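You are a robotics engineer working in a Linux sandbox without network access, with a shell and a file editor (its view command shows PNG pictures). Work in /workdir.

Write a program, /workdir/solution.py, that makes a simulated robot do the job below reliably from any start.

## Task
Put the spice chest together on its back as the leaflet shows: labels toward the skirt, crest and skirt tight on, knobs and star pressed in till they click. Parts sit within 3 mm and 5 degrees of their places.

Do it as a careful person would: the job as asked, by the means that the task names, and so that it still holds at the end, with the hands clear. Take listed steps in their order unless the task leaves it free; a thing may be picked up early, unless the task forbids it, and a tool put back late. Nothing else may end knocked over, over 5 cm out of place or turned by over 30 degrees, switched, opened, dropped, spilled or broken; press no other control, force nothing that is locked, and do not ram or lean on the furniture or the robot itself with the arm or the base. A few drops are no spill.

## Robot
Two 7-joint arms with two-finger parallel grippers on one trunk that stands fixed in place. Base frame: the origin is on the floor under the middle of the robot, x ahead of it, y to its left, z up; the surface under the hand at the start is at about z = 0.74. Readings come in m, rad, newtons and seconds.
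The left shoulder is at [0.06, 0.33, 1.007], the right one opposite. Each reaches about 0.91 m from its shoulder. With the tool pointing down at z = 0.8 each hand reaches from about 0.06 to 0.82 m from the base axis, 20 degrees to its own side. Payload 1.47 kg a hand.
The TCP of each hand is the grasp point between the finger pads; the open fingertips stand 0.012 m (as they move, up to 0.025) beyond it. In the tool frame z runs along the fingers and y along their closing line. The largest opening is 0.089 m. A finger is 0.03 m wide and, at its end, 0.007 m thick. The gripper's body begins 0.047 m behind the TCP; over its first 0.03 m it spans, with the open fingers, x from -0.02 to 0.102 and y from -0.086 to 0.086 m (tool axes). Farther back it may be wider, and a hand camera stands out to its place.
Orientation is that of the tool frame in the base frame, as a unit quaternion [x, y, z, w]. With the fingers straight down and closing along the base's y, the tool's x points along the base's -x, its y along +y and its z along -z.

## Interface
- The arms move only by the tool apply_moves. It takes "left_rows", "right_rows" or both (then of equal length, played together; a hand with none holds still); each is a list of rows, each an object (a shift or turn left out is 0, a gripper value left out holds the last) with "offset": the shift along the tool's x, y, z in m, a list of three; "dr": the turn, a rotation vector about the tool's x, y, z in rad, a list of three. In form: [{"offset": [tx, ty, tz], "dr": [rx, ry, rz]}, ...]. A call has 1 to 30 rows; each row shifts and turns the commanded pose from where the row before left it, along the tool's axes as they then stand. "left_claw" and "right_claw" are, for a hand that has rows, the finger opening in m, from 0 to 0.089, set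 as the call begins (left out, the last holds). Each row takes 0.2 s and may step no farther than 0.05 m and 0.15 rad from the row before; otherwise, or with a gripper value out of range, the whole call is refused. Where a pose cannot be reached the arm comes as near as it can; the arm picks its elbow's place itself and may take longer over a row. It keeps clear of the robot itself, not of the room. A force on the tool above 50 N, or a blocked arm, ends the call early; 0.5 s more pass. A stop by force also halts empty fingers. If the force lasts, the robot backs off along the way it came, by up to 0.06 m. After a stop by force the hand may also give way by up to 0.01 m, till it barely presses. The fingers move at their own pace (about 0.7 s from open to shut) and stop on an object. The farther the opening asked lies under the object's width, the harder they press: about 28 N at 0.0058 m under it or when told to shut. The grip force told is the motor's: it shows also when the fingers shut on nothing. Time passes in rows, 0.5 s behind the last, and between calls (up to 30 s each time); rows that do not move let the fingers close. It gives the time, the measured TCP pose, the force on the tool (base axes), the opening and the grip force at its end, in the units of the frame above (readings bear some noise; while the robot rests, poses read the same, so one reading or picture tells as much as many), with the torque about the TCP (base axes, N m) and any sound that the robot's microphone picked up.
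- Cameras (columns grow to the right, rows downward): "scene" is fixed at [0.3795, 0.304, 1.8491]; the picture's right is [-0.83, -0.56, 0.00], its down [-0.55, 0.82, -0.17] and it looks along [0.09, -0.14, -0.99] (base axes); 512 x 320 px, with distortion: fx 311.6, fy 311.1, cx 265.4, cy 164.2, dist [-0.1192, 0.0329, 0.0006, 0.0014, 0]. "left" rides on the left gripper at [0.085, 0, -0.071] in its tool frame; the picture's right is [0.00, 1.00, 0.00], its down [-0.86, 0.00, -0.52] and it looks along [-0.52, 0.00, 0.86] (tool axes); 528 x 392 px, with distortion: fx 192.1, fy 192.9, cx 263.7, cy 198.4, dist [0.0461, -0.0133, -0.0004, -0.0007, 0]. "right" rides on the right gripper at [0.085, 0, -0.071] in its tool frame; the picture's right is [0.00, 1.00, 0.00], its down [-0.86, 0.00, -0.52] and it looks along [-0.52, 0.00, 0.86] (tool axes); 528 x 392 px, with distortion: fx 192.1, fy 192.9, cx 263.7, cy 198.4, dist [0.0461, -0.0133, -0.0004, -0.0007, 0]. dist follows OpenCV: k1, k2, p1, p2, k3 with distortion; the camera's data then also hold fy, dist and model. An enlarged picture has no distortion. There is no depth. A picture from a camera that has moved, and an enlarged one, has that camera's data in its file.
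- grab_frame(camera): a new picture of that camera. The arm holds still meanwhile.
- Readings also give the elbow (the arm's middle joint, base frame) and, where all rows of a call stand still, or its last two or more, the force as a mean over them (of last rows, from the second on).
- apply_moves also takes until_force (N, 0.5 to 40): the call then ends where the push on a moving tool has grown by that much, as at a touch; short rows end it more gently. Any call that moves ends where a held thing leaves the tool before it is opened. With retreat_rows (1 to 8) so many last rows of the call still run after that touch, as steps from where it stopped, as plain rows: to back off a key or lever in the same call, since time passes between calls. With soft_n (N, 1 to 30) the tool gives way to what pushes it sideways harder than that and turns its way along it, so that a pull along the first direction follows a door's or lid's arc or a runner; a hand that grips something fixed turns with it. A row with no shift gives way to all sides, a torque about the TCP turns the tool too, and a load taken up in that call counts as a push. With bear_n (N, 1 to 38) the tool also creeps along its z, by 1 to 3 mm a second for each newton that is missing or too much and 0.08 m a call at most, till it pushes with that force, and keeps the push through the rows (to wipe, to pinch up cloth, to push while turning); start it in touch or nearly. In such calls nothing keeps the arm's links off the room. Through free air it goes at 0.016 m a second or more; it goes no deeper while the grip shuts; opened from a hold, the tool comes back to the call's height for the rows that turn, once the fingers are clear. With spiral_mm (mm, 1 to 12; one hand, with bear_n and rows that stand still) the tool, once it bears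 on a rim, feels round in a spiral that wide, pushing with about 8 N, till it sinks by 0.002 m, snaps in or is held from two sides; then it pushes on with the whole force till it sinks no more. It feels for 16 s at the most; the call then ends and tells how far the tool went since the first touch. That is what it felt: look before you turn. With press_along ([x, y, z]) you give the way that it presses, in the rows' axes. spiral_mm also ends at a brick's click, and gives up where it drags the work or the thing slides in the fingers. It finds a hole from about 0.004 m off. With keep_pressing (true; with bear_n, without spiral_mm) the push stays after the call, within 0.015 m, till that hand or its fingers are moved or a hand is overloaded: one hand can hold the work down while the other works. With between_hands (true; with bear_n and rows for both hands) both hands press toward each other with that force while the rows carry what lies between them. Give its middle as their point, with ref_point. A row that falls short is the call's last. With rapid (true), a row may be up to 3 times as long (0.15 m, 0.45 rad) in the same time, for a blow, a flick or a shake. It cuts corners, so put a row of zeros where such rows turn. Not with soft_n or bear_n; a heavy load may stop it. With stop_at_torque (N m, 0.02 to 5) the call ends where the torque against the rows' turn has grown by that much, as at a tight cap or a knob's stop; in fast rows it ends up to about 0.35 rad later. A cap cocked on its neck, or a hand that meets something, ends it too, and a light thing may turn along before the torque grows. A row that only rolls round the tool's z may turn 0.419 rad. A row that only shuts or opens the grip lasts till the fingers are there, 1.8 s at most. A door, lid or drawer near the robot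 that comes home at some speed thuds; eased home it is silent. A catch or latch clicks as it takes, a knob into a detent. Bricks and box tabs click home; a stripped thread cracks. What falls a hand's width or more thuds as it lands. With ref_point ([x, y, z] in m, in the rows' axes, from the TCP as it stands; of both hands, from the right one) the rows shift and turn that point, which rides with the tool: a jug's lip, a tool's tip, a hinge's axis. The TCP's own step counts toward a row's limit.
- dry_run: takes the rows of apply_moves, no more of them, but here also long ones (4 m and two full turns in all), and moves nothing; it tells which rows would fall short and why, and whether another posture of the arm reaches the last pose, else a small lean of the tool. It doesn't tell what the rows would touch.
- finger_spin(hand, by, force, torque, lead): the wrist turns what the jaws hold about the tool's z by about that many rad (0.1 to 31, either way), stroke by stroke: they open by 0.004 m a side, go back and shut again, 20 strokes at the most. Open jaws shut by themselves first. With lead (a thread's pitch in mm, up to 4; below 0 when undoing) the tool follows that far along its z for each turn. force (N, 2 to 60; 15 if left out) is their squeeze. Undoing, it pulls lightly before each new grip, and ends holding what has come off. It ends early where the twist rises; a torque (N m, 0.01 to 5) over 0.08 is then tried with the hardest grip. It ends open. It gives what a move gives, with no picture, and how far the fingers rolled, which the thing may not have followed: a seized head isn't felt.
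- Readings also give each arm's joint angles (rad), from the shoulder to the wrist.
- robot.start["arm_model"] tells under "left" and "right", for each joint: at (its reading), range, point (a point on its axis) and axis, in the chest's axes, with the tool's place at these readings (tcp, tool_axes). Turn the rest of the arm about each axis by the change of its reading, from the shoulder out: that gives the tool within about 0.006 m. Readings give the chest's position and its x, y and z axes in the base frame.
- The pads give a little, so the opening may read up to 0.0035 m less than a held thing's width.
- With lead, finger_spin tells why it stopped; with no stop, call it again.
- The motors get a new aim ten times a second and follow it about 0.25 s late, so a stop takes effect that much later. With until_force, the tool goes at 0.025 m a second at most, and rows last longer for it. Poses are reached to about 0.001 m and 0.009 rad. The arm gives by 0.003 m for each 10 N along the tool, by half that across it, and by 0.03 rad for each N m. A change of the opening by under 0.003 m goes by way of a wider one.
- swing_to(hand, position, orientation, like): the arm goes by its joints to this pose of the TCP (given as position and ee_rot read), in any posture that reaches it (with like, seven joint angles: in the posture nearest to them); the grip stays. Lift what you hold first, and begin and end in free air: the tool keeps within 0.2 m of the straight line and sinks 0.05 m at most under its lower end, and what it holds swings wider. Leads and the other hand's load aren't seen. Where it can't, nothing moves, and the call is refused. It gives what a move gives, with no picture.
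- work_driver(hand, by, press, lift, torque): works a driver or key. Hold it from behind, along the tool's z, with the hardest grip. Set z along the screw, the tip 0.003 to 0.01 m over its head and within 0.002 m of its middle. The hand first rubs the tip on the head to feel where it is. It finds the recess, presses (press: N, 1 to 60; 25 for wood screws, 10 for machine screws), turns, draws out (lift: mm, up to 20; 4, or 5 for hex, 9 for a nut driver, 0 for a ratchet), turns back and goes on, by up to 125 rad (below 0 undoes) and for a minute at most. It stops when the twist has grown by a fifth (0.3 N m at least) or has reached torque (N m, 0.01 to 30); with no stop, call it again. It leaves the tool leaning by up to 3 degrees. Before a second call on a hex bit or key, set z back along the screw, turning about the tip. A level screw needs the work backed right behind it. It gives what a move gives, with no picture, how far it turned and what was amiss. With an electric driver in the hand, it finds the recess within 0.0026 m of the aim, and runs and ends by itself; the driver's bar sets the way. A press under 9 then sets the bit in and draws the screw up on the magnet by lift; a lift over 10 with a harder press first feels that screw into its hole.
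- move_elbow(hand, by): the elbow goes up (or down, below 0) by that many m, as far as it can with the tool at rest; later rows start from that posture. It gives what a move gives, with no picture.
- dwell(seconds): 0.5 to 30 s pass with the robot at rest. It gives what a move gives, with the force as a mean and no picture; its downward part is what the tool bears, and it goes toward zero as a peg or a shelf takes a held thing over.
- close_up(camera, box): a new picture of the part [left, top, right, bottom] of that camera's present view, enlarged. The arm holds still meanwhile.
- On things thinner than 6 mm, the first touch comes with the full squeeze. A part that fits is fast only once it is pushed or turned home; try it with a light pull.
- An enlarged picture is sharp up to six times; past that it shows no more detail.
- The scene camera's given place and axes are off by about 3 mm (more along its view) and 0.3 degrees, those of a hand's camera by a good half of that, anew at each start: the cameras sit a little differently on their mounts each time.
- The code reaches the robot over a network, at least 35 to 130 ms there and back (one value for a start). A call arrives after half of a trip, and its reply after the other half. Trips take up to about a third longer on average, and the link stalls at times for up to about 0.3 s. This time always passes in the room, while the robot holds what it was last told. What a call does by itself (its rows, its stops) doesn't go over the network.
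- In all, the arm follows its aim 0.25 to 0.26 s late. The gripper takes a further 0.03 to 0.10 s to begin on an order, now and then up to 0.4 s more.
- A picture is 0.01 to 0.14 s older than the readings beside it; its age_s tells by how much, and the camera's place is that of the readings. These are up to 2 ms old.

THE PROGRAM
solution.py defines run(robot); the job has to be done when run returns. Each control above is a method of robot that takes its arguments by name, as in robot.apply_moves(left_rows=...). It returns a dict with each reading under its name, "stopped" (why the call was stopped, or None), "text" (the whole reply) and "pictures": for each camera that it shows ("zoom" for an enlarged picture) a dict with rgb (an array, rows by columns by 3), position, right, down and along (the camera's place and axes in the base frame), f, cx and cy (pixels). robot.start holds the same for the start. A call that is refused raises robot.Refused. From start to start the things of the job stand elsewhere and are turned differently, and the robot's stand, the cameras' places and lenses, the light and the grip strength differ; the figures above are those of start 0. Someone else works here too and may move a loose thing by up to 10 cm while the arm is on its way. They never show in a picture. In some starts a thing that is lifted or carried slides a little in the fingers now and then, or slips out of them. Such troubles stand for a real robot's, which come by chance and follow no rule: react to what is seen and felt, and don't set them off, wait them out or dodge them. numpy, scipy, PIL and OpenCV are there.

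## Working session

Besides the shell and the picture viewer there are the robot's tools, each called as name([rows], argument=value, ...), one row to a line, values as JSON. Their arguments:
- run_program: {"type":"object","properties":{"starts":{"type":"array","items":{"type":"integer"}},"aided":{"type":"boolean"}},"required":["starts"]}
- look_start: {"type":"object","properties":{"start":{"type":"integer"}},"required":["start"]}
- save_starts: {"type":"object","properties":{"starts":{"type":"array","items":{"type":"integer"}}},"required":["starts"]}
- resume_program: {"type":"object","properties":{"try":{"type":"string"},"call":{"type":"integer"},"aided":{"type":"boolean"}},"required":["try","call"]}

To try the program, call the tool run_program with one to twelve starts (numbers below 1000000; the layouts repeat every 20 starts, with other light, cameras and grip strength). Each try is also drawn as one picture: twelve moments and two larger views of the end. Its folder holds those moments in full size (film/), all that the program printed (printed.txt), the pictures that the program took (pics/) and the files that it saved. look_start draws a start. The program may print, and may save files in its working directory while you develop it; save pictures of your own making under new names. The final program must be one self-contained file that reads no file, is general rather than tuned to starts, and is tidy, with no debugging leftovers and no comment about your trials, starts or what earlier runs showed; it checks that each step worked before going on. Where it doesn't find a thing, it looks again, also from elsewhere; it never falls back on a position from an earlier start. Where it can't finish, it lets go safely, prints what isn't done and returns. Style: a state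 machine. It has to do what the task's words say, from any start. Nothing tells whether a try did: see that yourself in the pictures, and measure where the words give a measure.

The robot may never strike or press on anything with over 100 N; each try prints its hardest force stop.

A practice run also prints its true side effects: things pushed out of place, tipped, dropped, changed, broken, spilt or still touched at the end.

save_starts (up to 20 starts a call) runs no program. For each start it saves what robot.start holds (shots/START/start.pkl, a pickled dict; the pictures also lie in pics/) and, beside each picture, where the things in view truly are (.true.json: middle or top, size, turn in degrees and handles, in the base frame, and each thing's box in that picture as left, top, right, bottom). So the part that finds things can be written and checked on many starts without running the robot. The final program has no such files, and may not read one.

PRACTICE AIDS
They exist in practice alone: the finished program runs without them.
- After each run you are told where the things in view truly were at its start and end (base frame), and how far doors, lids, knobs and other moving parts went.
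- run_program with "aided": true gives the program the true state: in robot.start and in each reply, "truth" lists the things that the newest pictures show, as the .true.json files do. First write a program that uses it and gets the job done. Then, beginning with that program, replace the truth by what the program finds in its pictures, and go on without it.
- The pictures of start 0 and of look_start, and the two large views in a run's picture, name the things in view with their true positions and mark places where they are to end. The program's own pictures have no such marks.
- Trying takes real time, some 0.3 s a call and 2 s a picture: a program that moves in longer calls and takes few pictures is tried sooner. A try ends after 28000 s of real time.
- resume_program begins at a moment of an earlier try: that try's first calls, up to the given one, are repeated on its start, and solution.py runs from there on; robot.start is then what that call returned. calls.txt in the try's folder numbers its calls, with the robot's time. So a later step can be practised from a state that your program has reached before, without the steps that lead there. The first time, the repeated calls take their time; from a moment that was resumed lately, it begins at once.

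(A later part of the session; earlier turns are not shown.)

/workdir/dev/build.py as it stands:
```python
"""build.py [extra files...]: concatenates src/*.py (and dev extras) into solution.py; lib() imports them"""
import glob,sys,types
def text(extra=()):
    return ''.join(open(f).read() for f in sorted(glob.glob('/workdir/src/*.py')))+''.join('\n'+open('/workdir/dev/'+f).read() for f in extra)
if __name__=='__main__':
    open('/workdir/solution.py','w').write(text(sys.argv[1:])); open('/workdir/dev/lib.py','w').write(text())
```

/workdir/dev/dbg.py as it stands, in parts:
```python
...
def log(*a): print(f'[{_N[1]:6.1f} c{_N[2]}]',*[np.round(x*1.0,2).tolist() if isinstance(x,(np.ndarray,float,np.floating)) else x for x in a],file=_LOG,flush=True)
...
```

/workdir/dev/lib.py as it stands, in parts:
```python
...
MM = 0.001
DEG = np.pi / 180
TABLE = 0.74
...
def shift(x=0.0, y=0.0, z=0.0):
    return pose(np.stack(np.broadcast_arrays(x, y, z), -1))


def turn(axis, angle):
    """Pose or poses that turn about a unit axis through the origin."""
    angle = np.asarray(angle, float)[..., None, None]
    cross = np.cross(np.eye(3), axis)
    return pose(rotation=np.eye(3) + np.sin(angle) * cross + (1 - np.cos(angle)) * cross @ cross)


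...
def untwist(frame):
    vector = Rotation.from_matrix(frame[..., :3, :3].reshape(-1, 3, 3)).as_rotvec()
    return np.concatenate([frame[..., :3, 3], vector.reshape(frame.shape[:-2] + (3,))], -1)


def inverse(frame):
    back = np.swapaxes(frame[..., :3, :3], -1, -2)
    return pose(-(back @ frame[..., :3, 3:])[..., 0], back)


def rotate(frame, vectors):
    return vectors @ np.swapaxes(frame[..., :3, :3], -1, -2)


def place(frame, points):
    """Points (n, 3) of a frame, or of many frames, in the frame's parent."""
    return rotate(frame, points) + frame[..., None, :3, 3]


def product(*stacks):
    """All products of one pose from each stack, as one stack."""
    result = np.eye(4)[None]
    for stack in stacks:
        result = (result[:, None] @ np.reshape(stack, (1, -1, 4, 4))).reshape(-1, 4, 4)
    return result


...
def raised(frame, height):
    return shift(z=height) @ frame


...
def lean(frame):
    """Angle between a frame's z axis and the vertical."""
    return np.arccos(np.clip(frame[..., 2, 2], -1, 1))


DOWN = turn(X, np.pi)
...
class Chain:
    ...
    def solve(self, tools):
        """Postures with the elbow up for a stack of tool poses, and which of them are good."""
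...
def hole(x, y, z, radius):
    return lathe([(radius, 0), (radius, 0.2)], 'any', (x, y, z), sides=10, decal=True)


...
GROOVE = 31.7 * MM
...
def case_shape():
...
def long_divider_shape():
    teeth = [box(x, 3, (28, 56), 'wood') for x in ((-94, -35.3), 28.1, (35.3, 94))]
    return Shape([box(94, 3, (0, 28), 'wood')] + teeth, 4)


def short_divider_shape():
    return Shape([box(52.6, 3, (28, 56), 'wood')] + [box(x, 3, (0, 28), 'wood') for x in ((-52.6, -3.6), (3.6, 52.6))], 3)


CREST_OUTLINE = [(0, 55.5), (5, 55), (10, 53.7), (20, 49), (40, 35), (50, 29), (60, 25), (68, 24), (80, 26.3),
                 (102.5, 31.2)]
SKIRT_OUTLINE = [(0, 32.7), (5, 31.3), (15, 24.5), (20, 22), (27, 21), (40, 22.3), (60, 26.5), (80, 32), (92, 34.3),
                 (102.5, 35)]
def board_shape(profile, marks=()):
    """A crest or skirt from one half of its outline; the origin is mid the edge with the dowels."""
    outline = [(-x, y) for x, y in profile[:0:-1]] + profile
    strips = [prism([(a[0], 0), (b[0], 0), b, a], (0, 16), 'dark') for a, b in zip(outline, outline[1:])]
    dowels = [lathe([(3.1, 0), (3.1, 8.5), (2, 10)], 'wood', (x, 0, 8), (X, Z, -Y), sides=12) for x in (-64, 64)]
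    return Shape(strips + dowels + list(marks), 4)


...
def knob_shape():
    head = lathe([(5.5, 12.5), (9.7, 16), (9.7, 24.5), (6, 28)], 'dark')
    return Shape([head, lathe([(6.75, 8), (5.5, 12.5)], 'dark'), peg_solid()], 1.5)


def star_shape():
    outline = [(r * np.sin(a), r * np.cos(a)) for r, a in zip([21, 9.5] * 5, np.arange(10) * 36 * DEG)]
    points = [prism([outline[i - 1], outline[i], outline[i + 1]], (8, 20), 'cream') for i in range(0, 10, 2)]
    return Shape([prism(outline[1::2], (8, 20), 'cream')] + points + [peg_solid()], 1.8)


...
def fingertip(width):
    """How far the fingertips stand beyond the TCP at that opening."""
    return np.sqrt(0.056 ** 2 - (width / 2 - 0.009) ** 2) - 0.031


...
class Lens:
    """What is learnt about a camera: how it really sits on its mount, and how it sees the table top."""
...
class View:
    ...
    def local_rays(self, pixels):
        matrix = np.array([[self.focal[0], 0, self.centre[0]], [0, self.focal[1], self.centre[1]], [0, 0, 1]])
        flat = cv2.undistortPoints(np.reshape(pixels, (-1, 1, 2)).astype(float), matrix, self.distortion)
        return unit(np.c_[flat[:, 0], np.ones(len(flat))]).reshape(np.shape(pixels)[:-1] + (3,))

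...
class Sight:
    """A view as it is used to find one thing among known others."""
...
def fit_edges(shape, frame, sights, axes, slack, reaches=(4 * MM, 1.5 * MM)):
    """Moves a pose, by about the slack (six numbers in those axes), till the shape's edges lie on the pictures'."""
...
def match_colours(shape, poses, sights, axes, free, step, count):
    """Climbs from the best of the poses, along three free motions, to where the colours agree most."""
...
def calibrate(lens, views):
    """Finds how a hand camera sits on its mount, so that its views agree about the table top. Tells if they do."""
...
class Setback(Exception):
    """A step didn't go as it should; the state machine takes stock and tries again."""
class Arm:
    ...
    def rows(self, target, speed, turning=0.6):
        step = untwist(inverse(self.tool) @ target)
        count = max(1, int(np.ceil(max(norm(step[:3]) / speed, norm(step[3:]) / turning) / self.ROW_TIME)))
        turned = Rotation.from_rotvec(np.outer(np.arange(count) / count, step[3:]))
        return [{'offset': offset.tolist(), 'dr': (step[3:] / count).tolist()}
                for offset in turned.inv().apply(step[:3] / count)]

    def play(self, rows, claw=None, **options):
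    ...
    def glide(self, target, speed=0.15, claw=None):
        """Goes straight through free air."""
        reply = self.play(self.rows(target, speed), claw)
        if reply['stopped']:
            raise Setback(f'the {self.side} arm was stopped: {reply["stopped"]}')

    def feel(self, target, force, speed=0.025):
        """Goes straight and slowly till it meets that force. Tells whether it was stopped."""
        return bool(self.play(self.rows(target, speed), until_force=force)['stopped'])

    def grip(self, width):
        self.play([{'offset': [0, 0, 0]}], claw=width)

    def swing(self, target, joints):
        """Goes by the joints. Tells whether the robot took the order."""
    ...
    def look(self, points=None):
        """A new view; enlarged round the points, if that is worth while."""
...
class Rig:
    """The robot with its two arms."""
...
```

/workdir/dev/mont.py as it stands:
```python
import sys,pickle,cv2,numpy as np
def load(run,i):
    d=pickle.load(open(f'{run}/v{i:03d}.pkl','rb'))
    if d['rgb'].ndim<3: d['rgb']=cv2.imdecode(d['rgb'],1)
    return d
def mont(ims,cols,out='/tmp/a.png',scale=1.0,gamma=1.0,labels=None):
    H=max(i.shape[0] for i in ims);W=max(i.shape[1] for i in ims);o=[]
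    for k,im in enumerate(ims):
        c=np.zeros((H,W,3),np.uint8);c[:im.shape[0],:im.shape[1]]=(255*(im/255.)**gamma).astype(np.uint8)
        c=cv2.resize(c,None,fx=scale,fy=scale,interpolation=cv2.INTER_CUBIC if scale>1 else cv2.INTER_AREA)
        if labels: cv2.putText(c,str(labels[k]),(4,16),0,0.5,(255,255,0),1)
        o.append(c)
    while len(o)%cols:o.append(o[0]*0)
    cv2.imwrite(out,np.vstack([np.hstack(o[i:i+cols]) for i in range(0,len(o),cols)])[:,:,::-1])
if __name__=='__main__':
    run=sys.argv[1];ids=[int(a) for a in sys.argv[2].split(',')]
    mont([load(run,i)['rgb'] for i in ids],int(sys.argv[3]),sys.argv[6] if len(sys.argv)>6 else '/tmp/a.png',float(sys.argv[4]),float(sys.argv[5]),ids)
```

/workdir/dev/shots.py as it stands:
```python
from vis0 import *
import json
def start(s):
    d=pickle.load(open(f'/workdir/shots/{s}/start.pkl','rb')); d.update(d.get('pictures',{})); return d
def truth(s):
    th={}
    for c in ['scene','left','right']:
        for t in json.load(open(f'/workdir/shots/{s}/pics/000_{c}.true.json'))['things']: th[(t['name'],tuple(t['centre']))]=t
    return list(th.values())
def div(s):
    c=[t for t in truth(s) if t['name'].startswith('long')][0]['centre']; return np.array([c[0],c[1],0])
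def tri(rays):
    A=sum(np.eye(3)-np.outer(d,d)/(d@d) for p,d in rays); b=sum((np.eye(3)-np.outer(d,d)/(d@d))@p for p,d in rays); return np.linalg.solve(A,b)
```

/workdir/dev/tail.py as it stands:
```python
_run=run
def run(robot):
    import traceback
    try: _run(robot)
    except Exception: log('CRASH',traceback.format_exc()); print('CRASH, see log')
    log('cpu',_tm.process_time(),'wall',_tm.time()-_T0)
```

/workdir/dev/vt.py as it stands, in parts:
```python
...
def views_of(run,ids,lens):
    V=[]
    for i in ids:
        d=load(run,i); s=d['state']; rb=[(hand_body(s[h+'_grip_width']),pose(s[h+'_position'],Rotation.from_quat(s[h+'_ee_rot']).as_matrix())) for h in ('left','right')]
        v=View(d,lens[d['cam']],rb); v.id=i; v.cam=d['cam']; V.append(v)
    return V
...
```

View /tmp/a.png

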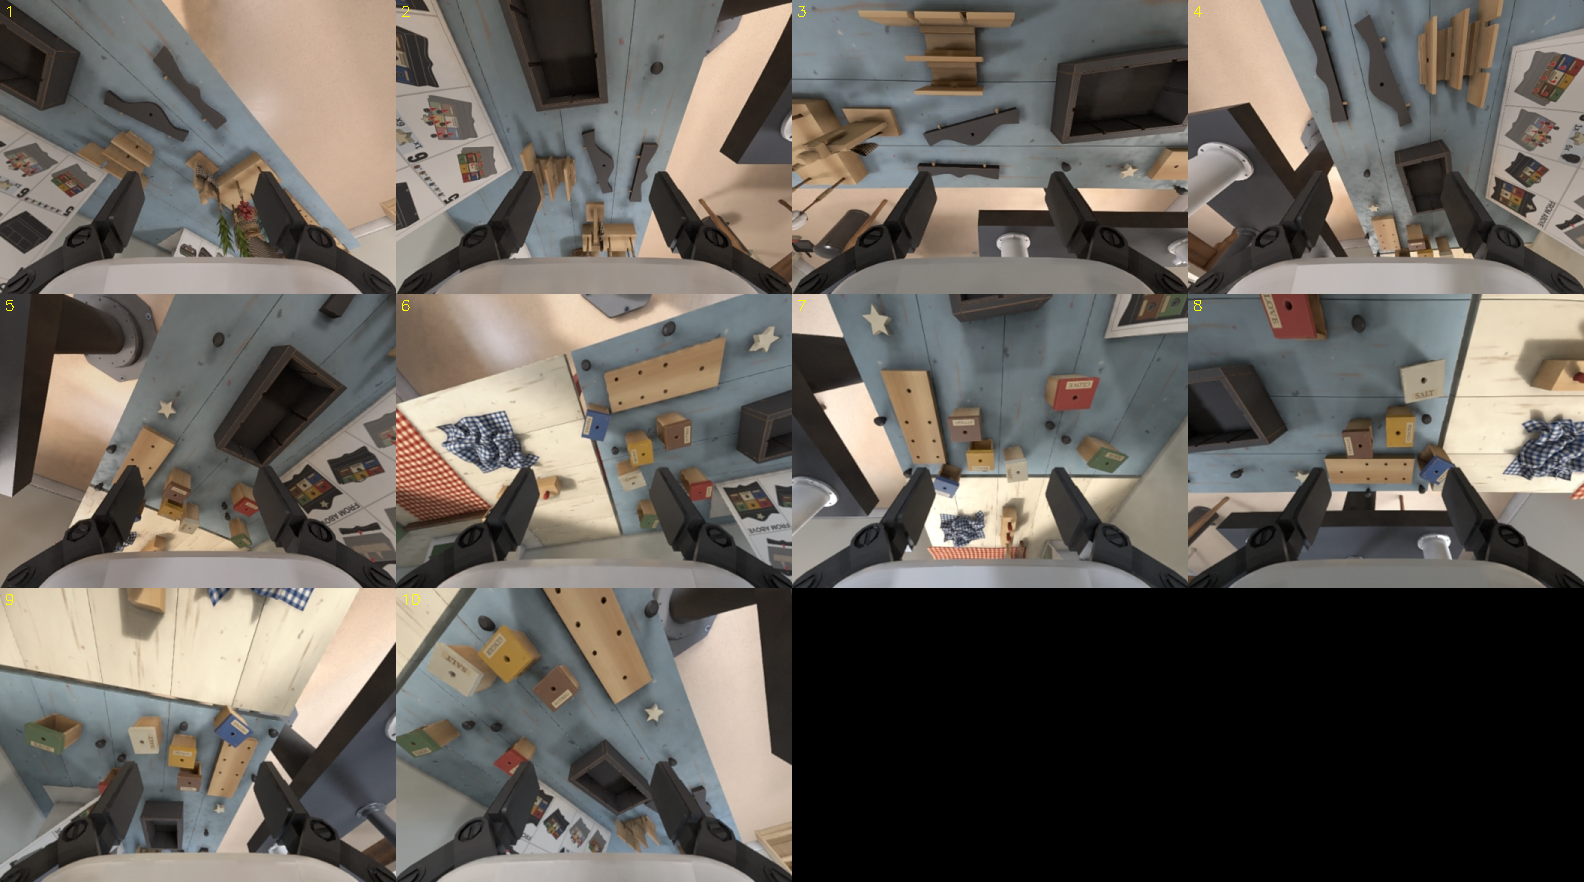

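```bash
cd /workdir && cat > dev/x0.py <<'EOF'
# helpers for hand-coded experiments
def camera_over(x,y,z,yaw): return shift(x,y,z)@turn(Z,yaw*DEG)@DOWN@shift(-0.085,0,0.07)
SURVEY={'left':[(.36,.46,1.10,-135),(.55,.22,1.06,-90),(.66,.42,1.04,0),(.54,.50,1.08,80),(.42,.20,1.06,125)],
        'right':[(.36,-.22,1.08,165),(.60,.04,1.06,90),(.70,-.14,1.04,0),(.58,-.38,1.06,-80),(.46,-.10,1.06,-125)]}
def go(arm,T):
    q,ok=arm.chain.solve(T[None])
    if not ok[0]: log('IK BAD',T[:3,3],q[0])
    if not arm.swing(T,q[0]): log('refused'); raise Setback('refused')
def travel(arm,T,h=0.90):
    if arm.tool[2,3]<h-0.005: arm.glide(raised(arm.tool,h-arm.tool[2,3]))
    go(arm,raised(T,max(0,h-T[2,3])))
    if T[2,3]<h: arm.glide(T)
def flat(x,y,yaw,z=TABLE): return shift(x,y,z)@turn(Z,yaw*DEG)
def show(T): return np.r_[T[:3,3]*1000,np.arctan2(T[1,0],T[0,0])/DEG,lean(T)/DEG]
FLAT=np.array([5,5,.3,.1,.1,50])*MM
def refine(arm,shape,frame,others=(),view=None,axes=np.eye(3),slack=FLAT,name=''):
    v=view or arm.look(place(frame,shape.corners))
    f=fit_edges(shape,frame,[Sight(v,list(others))],axes,slack)
    log('fit',name,v.id,show(f.frame),'moved',untwist(inverse(frame)@f.frame)*1000,f.outline,f.colour)
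    return f.frame
def inhand(arm,shape,hold,view,others=()):
    return inverse(arm.tool)@refine(arm,shape,arm.tool@hold,others,view,arm.tool[:3,:3],np.array([3,.7,2,10,40,15])*MM,'held')
def grip_at(x,y,tipz,width,yaw): return shift(x,y,tipz+fingertip(width))@turn(Z,yaw*DEG)@DOWN
def cal(arm):
    V=[]
    for p in SURVEY[arm.side]:
        go(arm,camera_over(*p)); V.append(arm.look())
    log(calibrate(arm.lens,V),untwist(arm.lens.error)*1000); return V
CASE=case_shape(); LONG=long_divider_shape(); SHORT=short_divider_shape(); CREST=board_shape(CREST_OUTLINE,[hole(0,28.5,16,5)]); SKIRT=board_shape(SKIRT_OUTLINE)
KNOB=knob_shape()
def pick(arm,shape,frame,G,opening,hover=.07,others=()):
    travel(arm,raised(frame@G,hover)); arm.grip(opening)
    frame=refine(arm,shape,frame,others)
    arm.glide(raised(frame@G,hover*.5))
    log('desc',arm.feel(frame@G,6),untwist(inverse(frame@G)@arm.tool)*1000)
    arm.grip(0); log('width',arm.width*1000,arm.force)
    hold=inverse(arm.tool)@frame
    arm.glide(raised(arm.tool,.08),.1); log('F',arm.force)
    return inhand(arm,shape,inverse(G),arm.look(place(arm.tool@inverse(G),shape.corners)),others)
def bring(arm,shape,hold,case,seat,height,others=()):
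    travel(arm,raised(case@seat@inverse(hold),height+.012))
    for k in range(2):
        v=arm.look()
        hold=inhand(arm,shape,hold,v,[(CASE,case)])
        case=refine(arm,CASE,case,[(shape,arm.tool@hold)]+[(s,case@f) for s,f in others],v,name='case')
        log('err',untwist(inverse(case@seat)@arm.tool@hold)*1000)
        if k==0: arm.glide(raised(case@seat@inverse(hold),height))
    return hold,case
EOF
cat > dev/x1.py <<'EOF'
def run(robot):
    rig=Rig(robot); L=rig.left
    go(rig.right,shift(.30,-.50,1.10)@turn(Z,-40*DEG)@DOWN)
    cal(L)
    case=flat(.602,.191,97); done=[]
    for shape,frame,seat,G in ((LONG,flat(.704,.485,-90,.748),shift(z=.006),grip_at(0,0,.034,.006,0)),
                        (SHORT,flat(.66,.485,-90,.748),shift(GROOVE,0,.006)@turn(Z,-90*DEG),grip_at(.0265,0,.034,.006,0)),
                        (SHORT,flat(.616,.485,-90,.748),shift(-GROOVE,0,.006)@turn(Z,-90*DEG),grip_at(.0265,0,.034,.006,0))):
        if shape is LONG: seat=seat@turn(Z,np.pi)
        hold=pick(L,shape,frame,G,.024,.05)
        hold,case=bring(L,shape,hold,case,seat,.060,done)
        T=case@seat@inverse(hold)
        log('insert',L.feel(raised(T,-.002),8),untwist(inverse(T)@L.tool)*1000,L.force)
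        L.grip(.024); L.glide(raised(L.tool,.07))
        done.append((shape,seat)); v=L.look(); case=refine(L,CASE,case,[],v); refine(L,shape,case@seat,[(CASE,case)],v,slack=np.array([2,2,3,10,10,10])*MM)
    for shape,frame,seat,w in ((CREST,flat(.528,.46,106)@shift(y=-.0228),shift(y=.065),.0555),(SKIRT,flat(.419,.499,88)@shift(y=-.0125),turn(Z,np.pi)@shift(y=.065),.0327)):
        G=grip_at(0,w/2,.003,w,180)
        hold=pick(L,shape,frame,G,w+.016,.05)
        park=seat@shift(y=.022)
        hold,case=bring(L,shape,hold,case,park,.03,done)
        T=case@park@inverse(hold)
        log('set',L.feel(raised(T,-.002),5),untwist(inverse(T)@L.tool)*1000,L.force)
        L.grip(w+.006); L.glide(raised(L.tool,.08))
        v=L.look(); case=refine(L,CASE,case,[],v); b=refine(L,shape,case@park,[(CASE,case)],v); log('gap',untwist(inverse(case@seat)@b)*1000)
        if shape is CREST:
            L.grip(0)
            P=lambda gap:case@seat@grip_at(0,w+.007+gap,.003,0,180)
            L.glide(raised(P(.03),.03)); L.feel(P(.03),6); log('push',L.feel(P(.010),6),L.force); L.glide(P(.02)); L.glide(raised(L.tool,.08))
            v=L.look(); case=refine(L,CASE,case,[],v); b=refine(L,shape,case@seat@shift(y=.01),[(CASE,case)],v); log('gap',untwist(inverse(case@seat)@b)*1000)
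        gap=(inverse(case@seat)@b)[1,3]
        L.grip(.089)
        S=case@seat@grip_at(0,-.015-.003+.0445,.008,w+.015,180)
        L.glide(raised(S,.07)); log('down',L.feel(S,6),untwist(inverse(S)@L.tool)*1000)
        L.look()
        S2=case@seat@grip_at(0,(w-.015)/2,.008,w+.015,180)
        L.play(L.rows(S2,.02)+[{'offset':[0,0,0]}]*6,claw=0); log('squeezed',L.width*1000,'want',w*1000+15,L.force,L.torque); L.look()
        L.grip(L.width+.01); L.glide(raised(L.tool,.08))
        v=L.look(); case=refine(L,CASE,case,[],v); b=refine(L,shape,case@seat@shift(y=.002),[(CASE,case)],v); log('gap',untwist(inverse(case@seat)@b)*1000)
EOF
python dev/build.py dbg.py x0.py x1.py tail.py
```

```text
(no output)
```

run_program(starts=[14], aided=true)

```text
start 14: the program ran to its end; ended at 154 s after 133 calls; force stops 1, the hardest at 52 N; side effects: none; picture: runs/009_start14/film.png
truly, at the start (base frame, m): black spice chest case middle [0.602, 0.191, 0.771], turned 97.0 degrees; long slotted divider middle [0.704, 0.485, 0.776], turned -90.0 degrees; short slotted divider middle [0.616, 0.485, 0.776], turned -90.0 degrees; short slotted divider middle [0.66, 0.485, 0.776], turned -90.0 degrees; red spice drawer middle [0.744, -0.022, 0.774], turned -178.0 degrees; yellow spice drawer middle [0.579, -0.165, 0.774], turned 1.0 degrees; green spice drawer middle [0.858, -0.165, 0.774], turned 162.0 degrees; blue spice drawer middle [0.484, -0.251, 0.774], turned -28.0 degrees; cream spice drawer middle [0.662, -0.196, 0.774], turned -79.0 degrees; brown spice drawer middle [0.551, -0.086, 0.774], turned -177.0 degrees; arched crest board middle [0.528, 0.46, 0.748], turned 106.0 degrees; scalloped skirt board middle [0.419, 0.499, 0.748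], turned 88.0 degrees; wooden drawer knob middle [0.36, -0.089, 0.754], turned -54.0 degrees; wooden drawer knob middle [0.437, 0.234, 0.754], turned -31.0 degrees; wooden drawer knob middle [0.375, -0.241, 0.754], turned 149.0 degrees; wooden drawer knob middle [0.586, -0.223, 0.754], turned -121.0 degrees
truly, at the end (base frame, m): black spice chest case middle [0.637, 0.195, 0.771], turned 96.0 degrees; long slotted divider middle [0.637, 0.195, 0.774], turned -84.0 degrees; short slotted divider middle [0.643, 0.164, 0.808], turned 6.0 degrees; short slotted divider middle [0.634, 0.226, 0.774], turned 6.0 degrees; red spice drawer middle [0.744, -0.022, 0.774], turned -178.0 degrees; yellow spice drawer middle [0.579, -0.165, 0.774], turned 1.0 degrees; green spice drawer middle [0.858, -0.165, 0.774], turned 162.0 degrees; blue spice drawer middle [0.484, -0.251, 0.774], turned -28.0 degrees; cream spice drawer middle [0.662, -0.196, 0.774], turned -79.0 degrees; brown spice drawer middle [0.551, -0.086, 0.774], turned -177.0 degrees; arched crest board middle [0.51, 0.181, 0.748], turned 98.0 degrees; scalloped skirt board middle [0.481, 0.437, 0.748], turned 86.0 degrees; wooden drawer knob middle [0.36, -0.089, 0.754], turned -54.0 degrees; wooden drawer knob middle [0.437, 0.234, 0.754], turned -31.0 degrees; wooden drawer knob middle [0.375, -0.241, 0.754], turned 149.0 degrees; wooden drawer knob middle [0.586, -0.223, 0.754], turned -121.0 degrees
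```

```bash
cd /workdir && cut -c1-260 runs/009_start14/log.txt
```

```text
[  15.2 c11] True [-0.83, 2.31, -0.68, -0.66, 2.11, -2.02]
[  24.8 c15] fit  6 [703.78, 485.23, 747.98, -89.98, 0.0] moved [-0.23, -0.22, -0.02, 0.0, -0.0, 0.42] 0.91 0.68
[  27.4 c17] desc False [0.03, -0.12, 0.46, -5.66, -5.66, -2.41]
[  28.5 c18] width 6.0 [0.0, 0.5, 0.2]
[  29.9 c19] F [-0.2, 0.1, -0.6]
[  29.9 c20] fit held 7 [703.11, 485.28, 826.69, -89.8, 0.42] moved [0.1, -0.23, -1.2, 1.57, 2.82, 0.09] 0.93 0.6
[  34.5 c24] fit held 8 [602.54, 189.35, 817.93, -82.97, 0.27] moved [0.22, 0.02, -0.23, -0.19, -1.06, -0.56] 0.94 0.89
[  34.5 c24] fit case 8 [601.87, 190.85, 739.94, 97.08, 0.0] moved [-0.14, 0.15, -0.06, -0.0, 0.0, 1.39] 0.82 0.86
[  34.5 c24] err [1.57, 0.49, 71.99, 1.73, -4.37, -0.92]
[  35.4 c26] fit held 9 [601.46, 190.89, 806.11, -82.94, 0.27] moved [0.42, 0.03, 0.21, -0.37, -2.89, -0.02] 0.95 0.92
[  35.4 c26] fit case 9 [602.09, 190.59, 739.88, 97.13, 0.0] moved [-0.29, -0.19, -0.06, -0.0, 0.0, 0.95] 0.82 0.82
[  35.4 c26] err [-0.38, -0.59, 60.23, -2.76, 3.88, -1.37]
[  38.8 c27] insert False [-0.85, 0.24, 0.48, 2.68, -3.02, 0.51] [-0.6, -0.8, 1.3]
[  40.9 c30] fit  10 [602.19, 190.31, 739.92, 97.05, 0.0] moved [-0.28, -0.07, 0.05, -0.0, 0.0, -1.5] 0.84 0.75
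[  40.9 c30] fit  10 [602.58, 189.79, 747.31, -82.93, 0.05] moved [0.57, 0.32, 1.39, -0.25, -0.85, 0.33] 0.85 0.95
[  46.4 c35] fit  11 [659.99, 485.34, 747.97, -90.02, 0.0] moved [-0.34, -0.01, -0.03, 0.0, -0.0, -0.32] 0.94 0.81
[  49.2 c37] desc False [0.14, -0.32, -0.05, -0.0, -0.0, 5.34]
[  50.2 c38] width 5.9 [0.0, -0.8, 0.1]
[  51.5 c39] F [0.4, 0.2, -0.8]
[  51.5 c40] fit held 12 [659.86, 485.54, 826.85, -90.27, 0.21] moved [-0.86, -0.18, -0.25, 2.34, 3.64, -0.12] 0.88 0.62
[  56.4 c44] fit held 13 [599.29, 221.51, 818.56, 7.06, 0.22] moved [0.54, 0.13, 0.13, 1.49, 0.53, 1.77] 0.91 0.73
[  56.4 c44] fit case 13 [602.03, 190.17, 739.9, 97.04, 0.0] moved [-0.12, 0.18, -0.02, -0.0, 0.0, -0.08] 0.84 0.78
[  56.4 c44] err [1.12, -0.26, 72.66, -2.02, -3.26, 0.23]
[  57.3 c46] fit held 14 [600.16, 221.81, 806.5, 7.08, 0.7] moved [1.82, 0.09, 0.69, 2.13, -9.05, 0.41] 0.94 0.67
[  57.3 c46] fit case 14 [601.73, 189.94, 739.85, 97.05, 0.0] moved [-0.2, 0.32, -0.05, -0.0, -0.0, 0.06] 0.83 0.69
[  57.3 c46] err [2.35, 0.12, 60.65, 0.55, -12.23, 0.6]
[  58.7 c47]    reply apply_moves stopped in row 3 (left hand): the force on the tool changed by as much as was asked; the commanded pose now lies on the row's line, as far along as the tool got [] F [0.0, 0.6, -0.3] T [-0.01, -0.03, 0.0] w 0.01
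[  58.7 c47] insert True [0.81, -0.29, -54.36, 1.62, 10.63, -1.11] [0.0, 0.6, -0.3]
[  60.8 c50] fit  15 [602.3, 190.22, 739.76, 97.0, 0.0] moved [0.21, -0.6, -0.09, -0.0, -0.0, -0.76] 0.77 0.48
[  60.8 c50] fit  15 [598.75, 221.88, 745.99, 7.06, 0.01] moved [0.33, 0.16, 0.23, -0.13, -0.1, 1.07] 0.84 0.93
[  65.8 c54] fit  16 [615.9, 485.43, 747.99, -89.97, 0.0] moved [-0.43, -0.1, -0.01, 0.0, 0.0, 0.47] 0.96 0.44
[  68.4 c56] desc False [0.83, -0.29, 0.06, 5.65, 2.83, 7.54]
[  69.6 c57] width 5.9 [-1.5, 0.2, -0.1]
[  70.9 c58] F [0.1, 0.9, -0.3]
[  70.9 c59] fit held 17 [616.82, 485.13, 827.54, -90.43, 0.4] moved [-0.81, -0.26, -0.12, 0.7, 7.11, 0.02] 0.94 0.48
[  75.9 c63] fit held 18 [606.51, 158.0, 817.81, 7.32, 0.08] moved [0.54, 0.13, 0.29, 1.98, 0.98, 1.61] 0.92 0.74
[  75.9 c63] fit case 18 [602.03, 190.26, 739.65, 97.08, 0.0] moved [0.07, 0.27, -0.1, -0.0, 0.0, 1.39] 0.8 0.8
[  75.9 c63] err [0.47, -0.87, 72.16, -0.54, 1.22, 4.12]
[  77.0 c65] fit held 19 [608.23, 158.6, 806.61, 7.38, 0.53] moved [2.13, 0.13, 0.79, 3.09, -9.08, 0.89] 0.92 0.7
[  77.0 c65] fit case 19 [602.17, 190.28, 739.53, 97.13, 0.0] moved [-0.0, -0.14, -0.12, -0.0, 0.0, 0.87] 0.78 0.78
[  77.0 c65] err [2.08, -0.48, 61.08, 2.61, -8.84, 4.36]
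[  78.3 c66]    reply apply_moves stopped in row 3 (left hand): the force on the tool changed by as much as was asked; the commanded pose now lies on the row's line, as far along as the tool got [] F [-0.8, 0.2, 0.0] T [0.03, -0.01, -0.02] w 0.01
[  78.3 c66] insert True [1.68, -0.41, -55.66, 3.42, 6.85, -4.07] [-0.8, 0.2, 0.0]
[  80.6 c69] fit  20 [602.38, 190.63, 739.46, 97.11, 0.0] moved [0.32, -0.25, -0.07, 0.0, 0.0, -0.38] 0.75 0.4
[  80.6 c69] fit  20 [606.48, 159.97, 745.23, 7.14, 0.03] moved [0.27, 0.78, -0.23, -0.57, 0.19, 0.44] 0.53 0.93
[  86.0 c73] fit  21 [550.71, 466.76, 740.43, 105.9, 0.0] moved [0.24, -0.89, 0.43, -0.0, -0.0, -1.74] 0.73 0.93
[  88.4 c75] desc False [-0.74, -0.5, 0.19, -1.2, -1.59, 0.92]
[  89.9 c76] width 56.1 [-0.9, -0.7, -0.3]
[  91.2 c77] F [1.2, -0.5, -0.5]
[  91.2 c78] fit held 22 [550.31, 465.9, 821.72, 105.82, 0.34] moved [-1.52, 0.46, 1.03, -1.02, 6.82, -2.07] 0.77 0.93
[  95.3 c82] fit held 23 [515.76, 181.29, 781.63, 97.12, 0.22] moved [-0.05, 0.06, 0.12, 0.74, 2.86, -0.56] 0.8 0.93
[  95.3 c82] fit case 23 [602.85, 191.03, 739.51, 96.51, 0.0] moved [0.34, -0.52, 0.05, 0.0, 0.0, -10.43] 0.8 0.77
[  95.3 c82] err [0.2, 0.63, 42.12, 0.65, 3.83, 10.55]
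[  96.3 c84] fit held 24 [516.14, 180.69, 769.6, 96.66, 0.24] moved [-0.14, -0.0, 0.08, 0.03, 0.08, 0.09] 0.79 0.93
[  96.3 c84] fit case 24 [602.0, 191.01, 739.61, 96.93, 0.0] moved [0.08, 0.85, 0.1, -0.0, -0.0, 7.33] 0.81 0.78
[  96.3 c84] err [0.13, -0.52, 29.99, 0.36, 4.22, -4.82]
[  98.2 c85]    reply apply_moves stopped in row 6 (left hand): the force on the tool changed by as much as was asked; the commanded pose now lies on the row's line, as far along as the tool got [] F [0.3, -0.5, -0.3] T [0.01, -0.02, -0.03] w 0.06
[  98.2 c85] set True [0.09, -0.84, -13.43, 5.44, -5.51, 4.68] [0.3, -0.5, -0.3]
[ 100.3 c88] fit  25 [604.18, 190.76, 739.74, 97.13, 0.0] moved [-0.5, -2.14, 0.13, -0.0, -0.0, 3.47] 0.77 -0.01
[ 100.3 c88] fit  25 [516.77, 181.18, 739.91, 96.5, 0.0] moved [1.35, 0.92, 0.17, 0.0, -0.0, -11.05] 0.78 0.94
[ 100.3 c88] gap [1.35, 22.92, 0.17, 0.0, -0.0, -11.05]
[ 106.4 c92] push False [0.0, -0.5, -0.1]
[ 108.5 c95] fit  26 [604.64, 191.32, 739.78, 96.62, 0.0] moved [0.49, -0.52, 0.04, -0.0, 0.0, -8.97] 0.65 0.21
[ 108.5 c95] fit  26 [530.01, 182.66, 739.83, 97.66, 0.0] moved [-0.0, 0.13, 0.05, -0.0, -0.0, 18.11] 0.31 0.53
[ 108.5 c95] gap [-0.0, 10.13, 0.05, -0.0, -0.0, 18.11]
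[ 114.3 c98] down False [-0.27, 0.32, 0.25, 0.15, -2.83, -0.5]
[ 116.5 c100] squeezed 70.9 want 70.5 [-4.8, 0.2, 4.7] [-0.15, -0.13, 0.03]
[ 119.1 c104] fit  29 [604.11, 191.04, 739.86, 96.94, 0.0] moved [-0.21, 0.55, 0.08, -0.0, -0.0, 5.67] 0.64 0.09
[ 119.1 c104] fit  29 [538.56, 182.98, 739.96, 96.83, 0.0] moved [-0.08, -0.95, 0.1, 0.0, -0.0, -1.96] 0.79 0.93
[ 119.1 c104] gap [-0.08, 1.05, 0.1, 0.0, -0.0, -1.96]
[ 124.5 c109] fit  30 [430.88, 498.39, 740.04, 87.71, 0.0] moved [-0.2, 0.61, 0.04, -0.0, -0.0, -5.03] 0.71 0.93
[ 127.0 c111] desc False [-0.75, 0.27, -0.84, -2.83, 0.06, 3.93]
[ 128.2 c112] width 0.0 [-0.2, 0.4, -0.9]
[ 129.5 c113] F [0.6, -0.3, -0.7]
[ 129.5 c114] fit held 31 [430.98, 498.63, 820.87, 88.78, 0.11] moved [0.27, -0.68, 0.21, 0.48, 1.16, 21.78] 0.09 -0.87
[ 137.8 c118] fit held 32 [690.69, 201.01, 783.03, -82.42, 0.41] moved [0.24, -0.18, -0.02, 0.61, 8.82, 5.38] 0.23 -0.86
[ 137.8 c118] fit case 32 [604.18, 190.88, 739.96, 96.76, 0.0] moved [-0.17, -0.05, 0.1, -0.0, -0.0, -3.15] 0.65 0.46
[ 137.8 c118] err [0.13, 0.1, 43.07, 6.28, 3.37, 14.23]
[ 139.6 c120] fit held 33 [690.38, 201.15, 768.43, -82.53, 1.67] moved [0.13, -0.32, 0.36, 0.38, 22.41, 15.23] 0.23 -0.84
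[ 139.6 c120] fit case 33 [604.29, 190.87, 740.04, 96.67, 0.0] moved [-0.03, -0.1, 0.09, -0.0, -0.0, -1.68] 0.66 0.56
[ 139.6 c120] err [-0.22, -0.3, 28.39, -0.15, 29.2, 13.94]
[ 142.2 c121]    reply apply_moves stopped in row 7 (left hand): the force on the tool changed by as much as was asked; the commanded pose now lies on the row's line, as far along as the tool got [] F [-0.6, -1.1, 1.4] T [-0.03, 0.0, 0.01] w 0.0
[ 142.2 c121] set True [-0.49, -0.6, -1.52, 0.73, 1.31, 1.79] [-0.6, -1.1, 1.4]
[ 144.7 c124] fit  34 [604.72, 191.08, 740.09, 96.79, 0.0] moved [0.17, -0.45, 0.05, 0.0, 0.0, 2.24] 0.32 -0.06
[ 144.7 c124] fit  34 [692.53, 202.36, 740.08, -83.56, 0.0] moved [-0.81, 1.53, -0.01, -0.0, 0.0, -6.13] 0.11 -0.92
[ 144.7 c124] gap [-0.81, 23.53, -0.01, -0.0, 0.0, -6.13]
[ 149.0 c127]    reply apply_moves stopped in row 8 (left hand): the force on the tool changed by as much as was asked; the commanded pose now lies on the row's line, as far along as the tool got [] F [-0.8, 1.3, 1.6] T [-0.02, 0.04, -0.01] w 0.09
[ 149.0 c127] down True [0.32, 0.57, -43.32, 0.01, 0.0, -1.74]
[ 151.5 c129]    reply apply_moves stopped in row 10 (left hand): the force on the tool passed its limit at 52 N (the readings are from after the stop); the commanded pose is now the measured one ['stops so far: 1, the hardest at 52 N'] F [-0.9, 0.3, 3.3] T [0
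[ 151.5 c129] squeezed 0.0 want 47.7 [-0.9, 0.3, 3.3] [0.09, 0.03, -0.01]
[ 152.9 c131]    reply apply_moves None ['stops so far: 1, the hardest at 52 N'] F [0.5, -0.2, 3.1] T [0.0, 0.03, 0.02] w 0.01
[ 154.2 c132]    reply apply_moves None ['stops so far: 1, the hardest at 52 N'] F [-0.1, -0.1, 0.8] T [0.04, 0.0, 0.03] w 0.01
[ 154.2 c133] fit  37 [603.27, 191.03, 740.02, 95.81, 0.0] moved [0.11, 1.44, -0.07, 0.0, -0.0, -17.18] 0.41 0.07
[ 154.2 c133] fit  37 [669.94, 194.99, 740.02, -83.56, 0.0] moved [2.81, -0.27, -0.0, 0.0, 0.0, 10.97] 0.35 0.51
[ 154.2 c133] gap [2.81, 1.73, -0.0, 0.0, 0.0, 10.97]
[ 154.2 c133] cpu 7.32 wall 530.08
```

View /workdir/runs/009_start14/film.png

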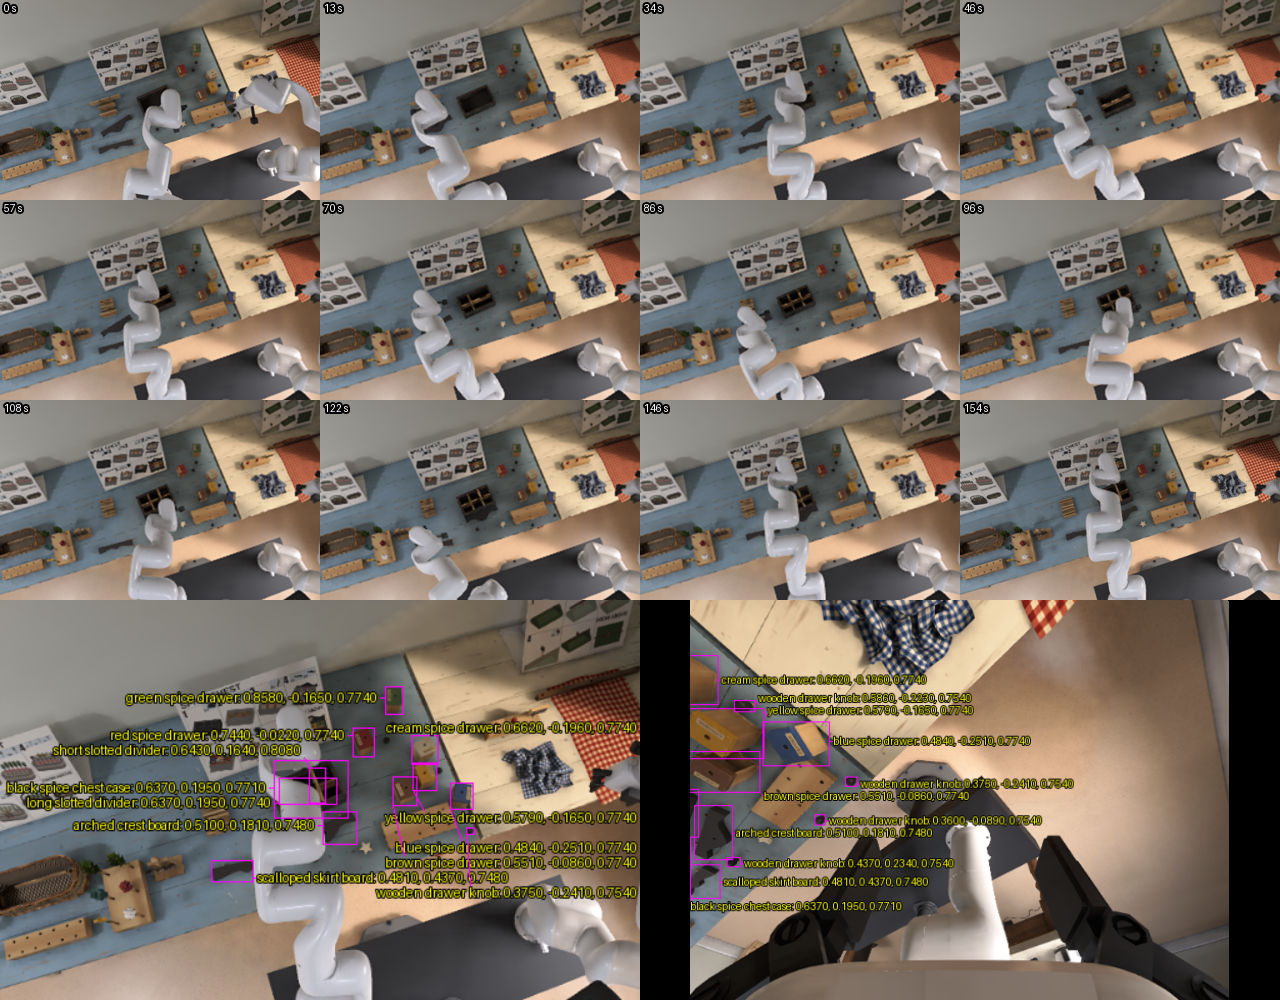

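```bash
cd /workdir && python dev/mont.py runs/009_start14 14,15,19,20,25,26,27,28,29 3 1.0 0.6
```

```text
(no output)
```

View /tmp/a.png

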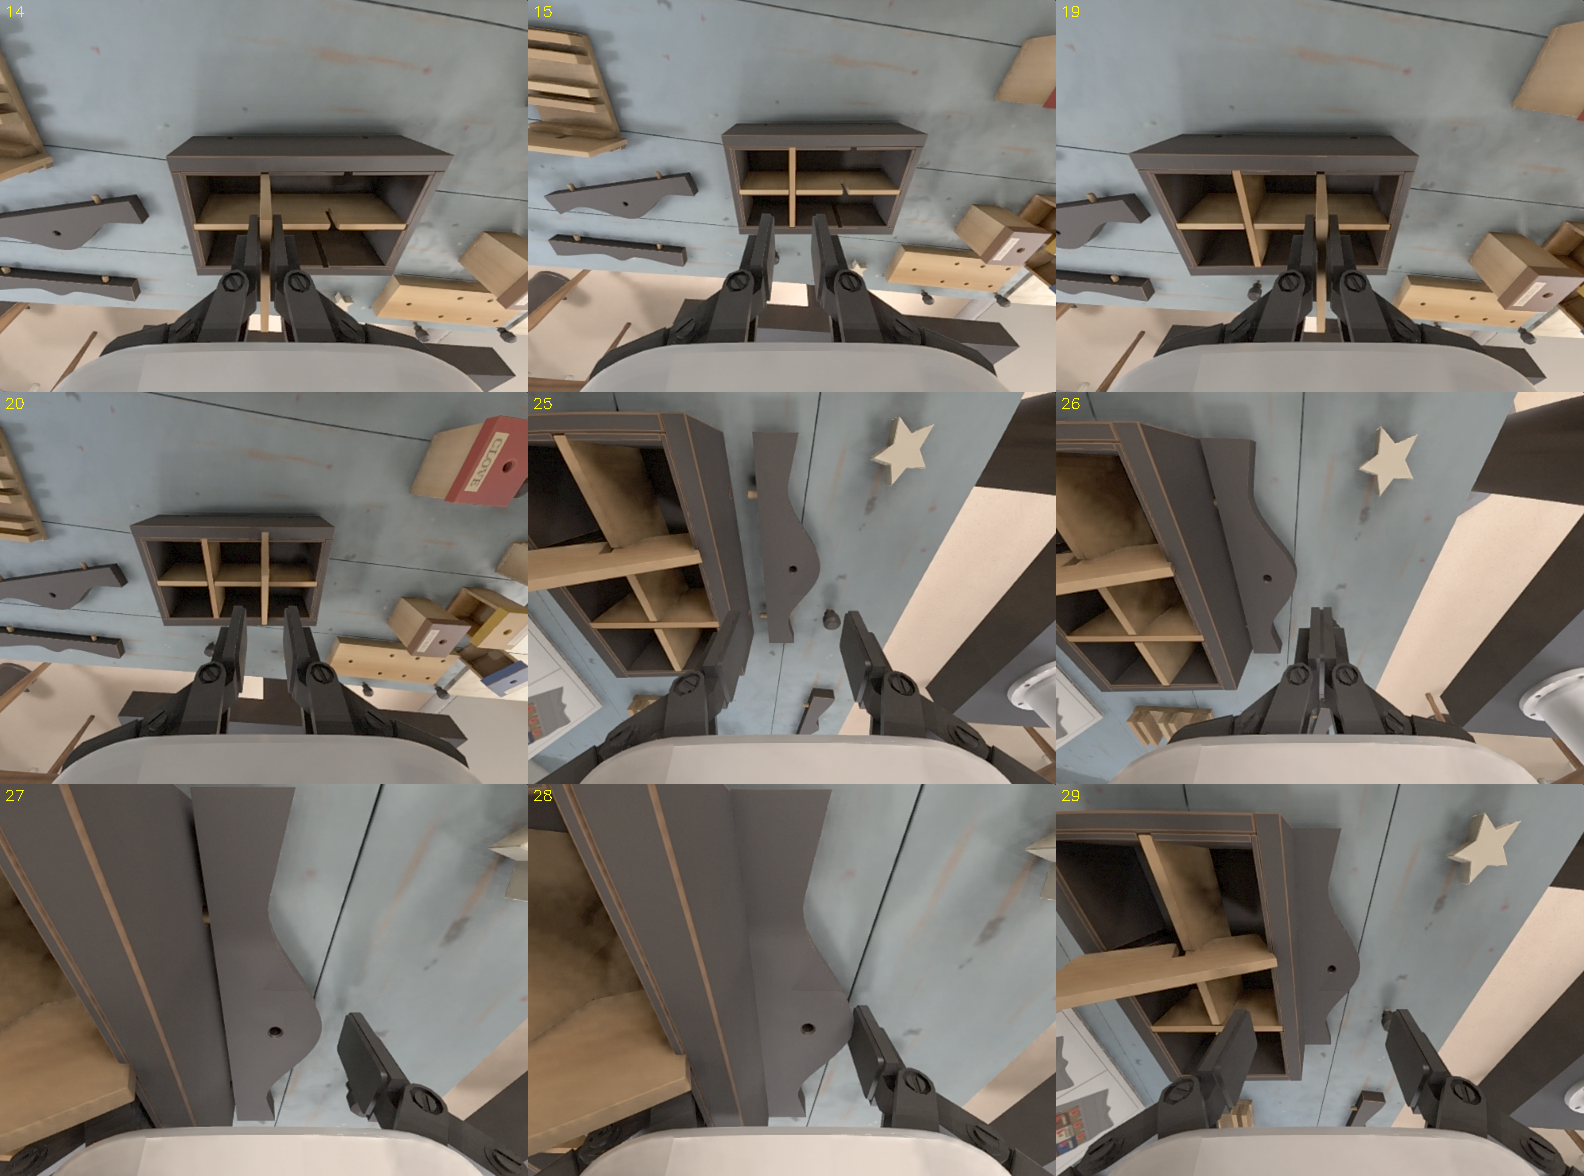

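```bash
cd /workdir
cat > dev/m5.py <<'EOF'
from vt import *
run='/workdir/runs/009_start14'
d=load(run,25); lens={'left':Lens(*d['lens'])}
V=views_of(run,[25,26,29],lens)
def ray(v,px,z):
    r=rotate(v.frame,v.local_rays(np.array([px],float)))[0]; return v.frame[:3,3]+r*(z-v.frame[2,3])/r[2]
p=ray(V[0],(904-528,451-392),.76); print(p)
S=star_shape(); sights=[Sight(v,[]) for v in V]
P=product(shift(p[0],p[1],TABLE),turn(Z,np.arange(0,72,6)*DEG))
for f in match_colours(S,P,sights,np.eye(3),[0,1,5],.004,2):
    f=fit_edges(S,f,sights,np.eye(3),np.array([5,5,1,1,1,100])*MM); print(f.frame[:3,3],np.arctan2(f.frame[1,0],f.frame[0,0])/DEG,f.outline,f.colour)
EOF
cd dev && python m5.py
```

```text
[0.4226323  0.07771807 0.76      ]
[0.42232241 0.0781924  0.74005658] -2.1329646691068955 0.7863617607127947 0.7989064130695454
[0.42232609 0.07819416 0.74006355] 69.86528559441571 0.7863271027476605 0.8207819262541246
```

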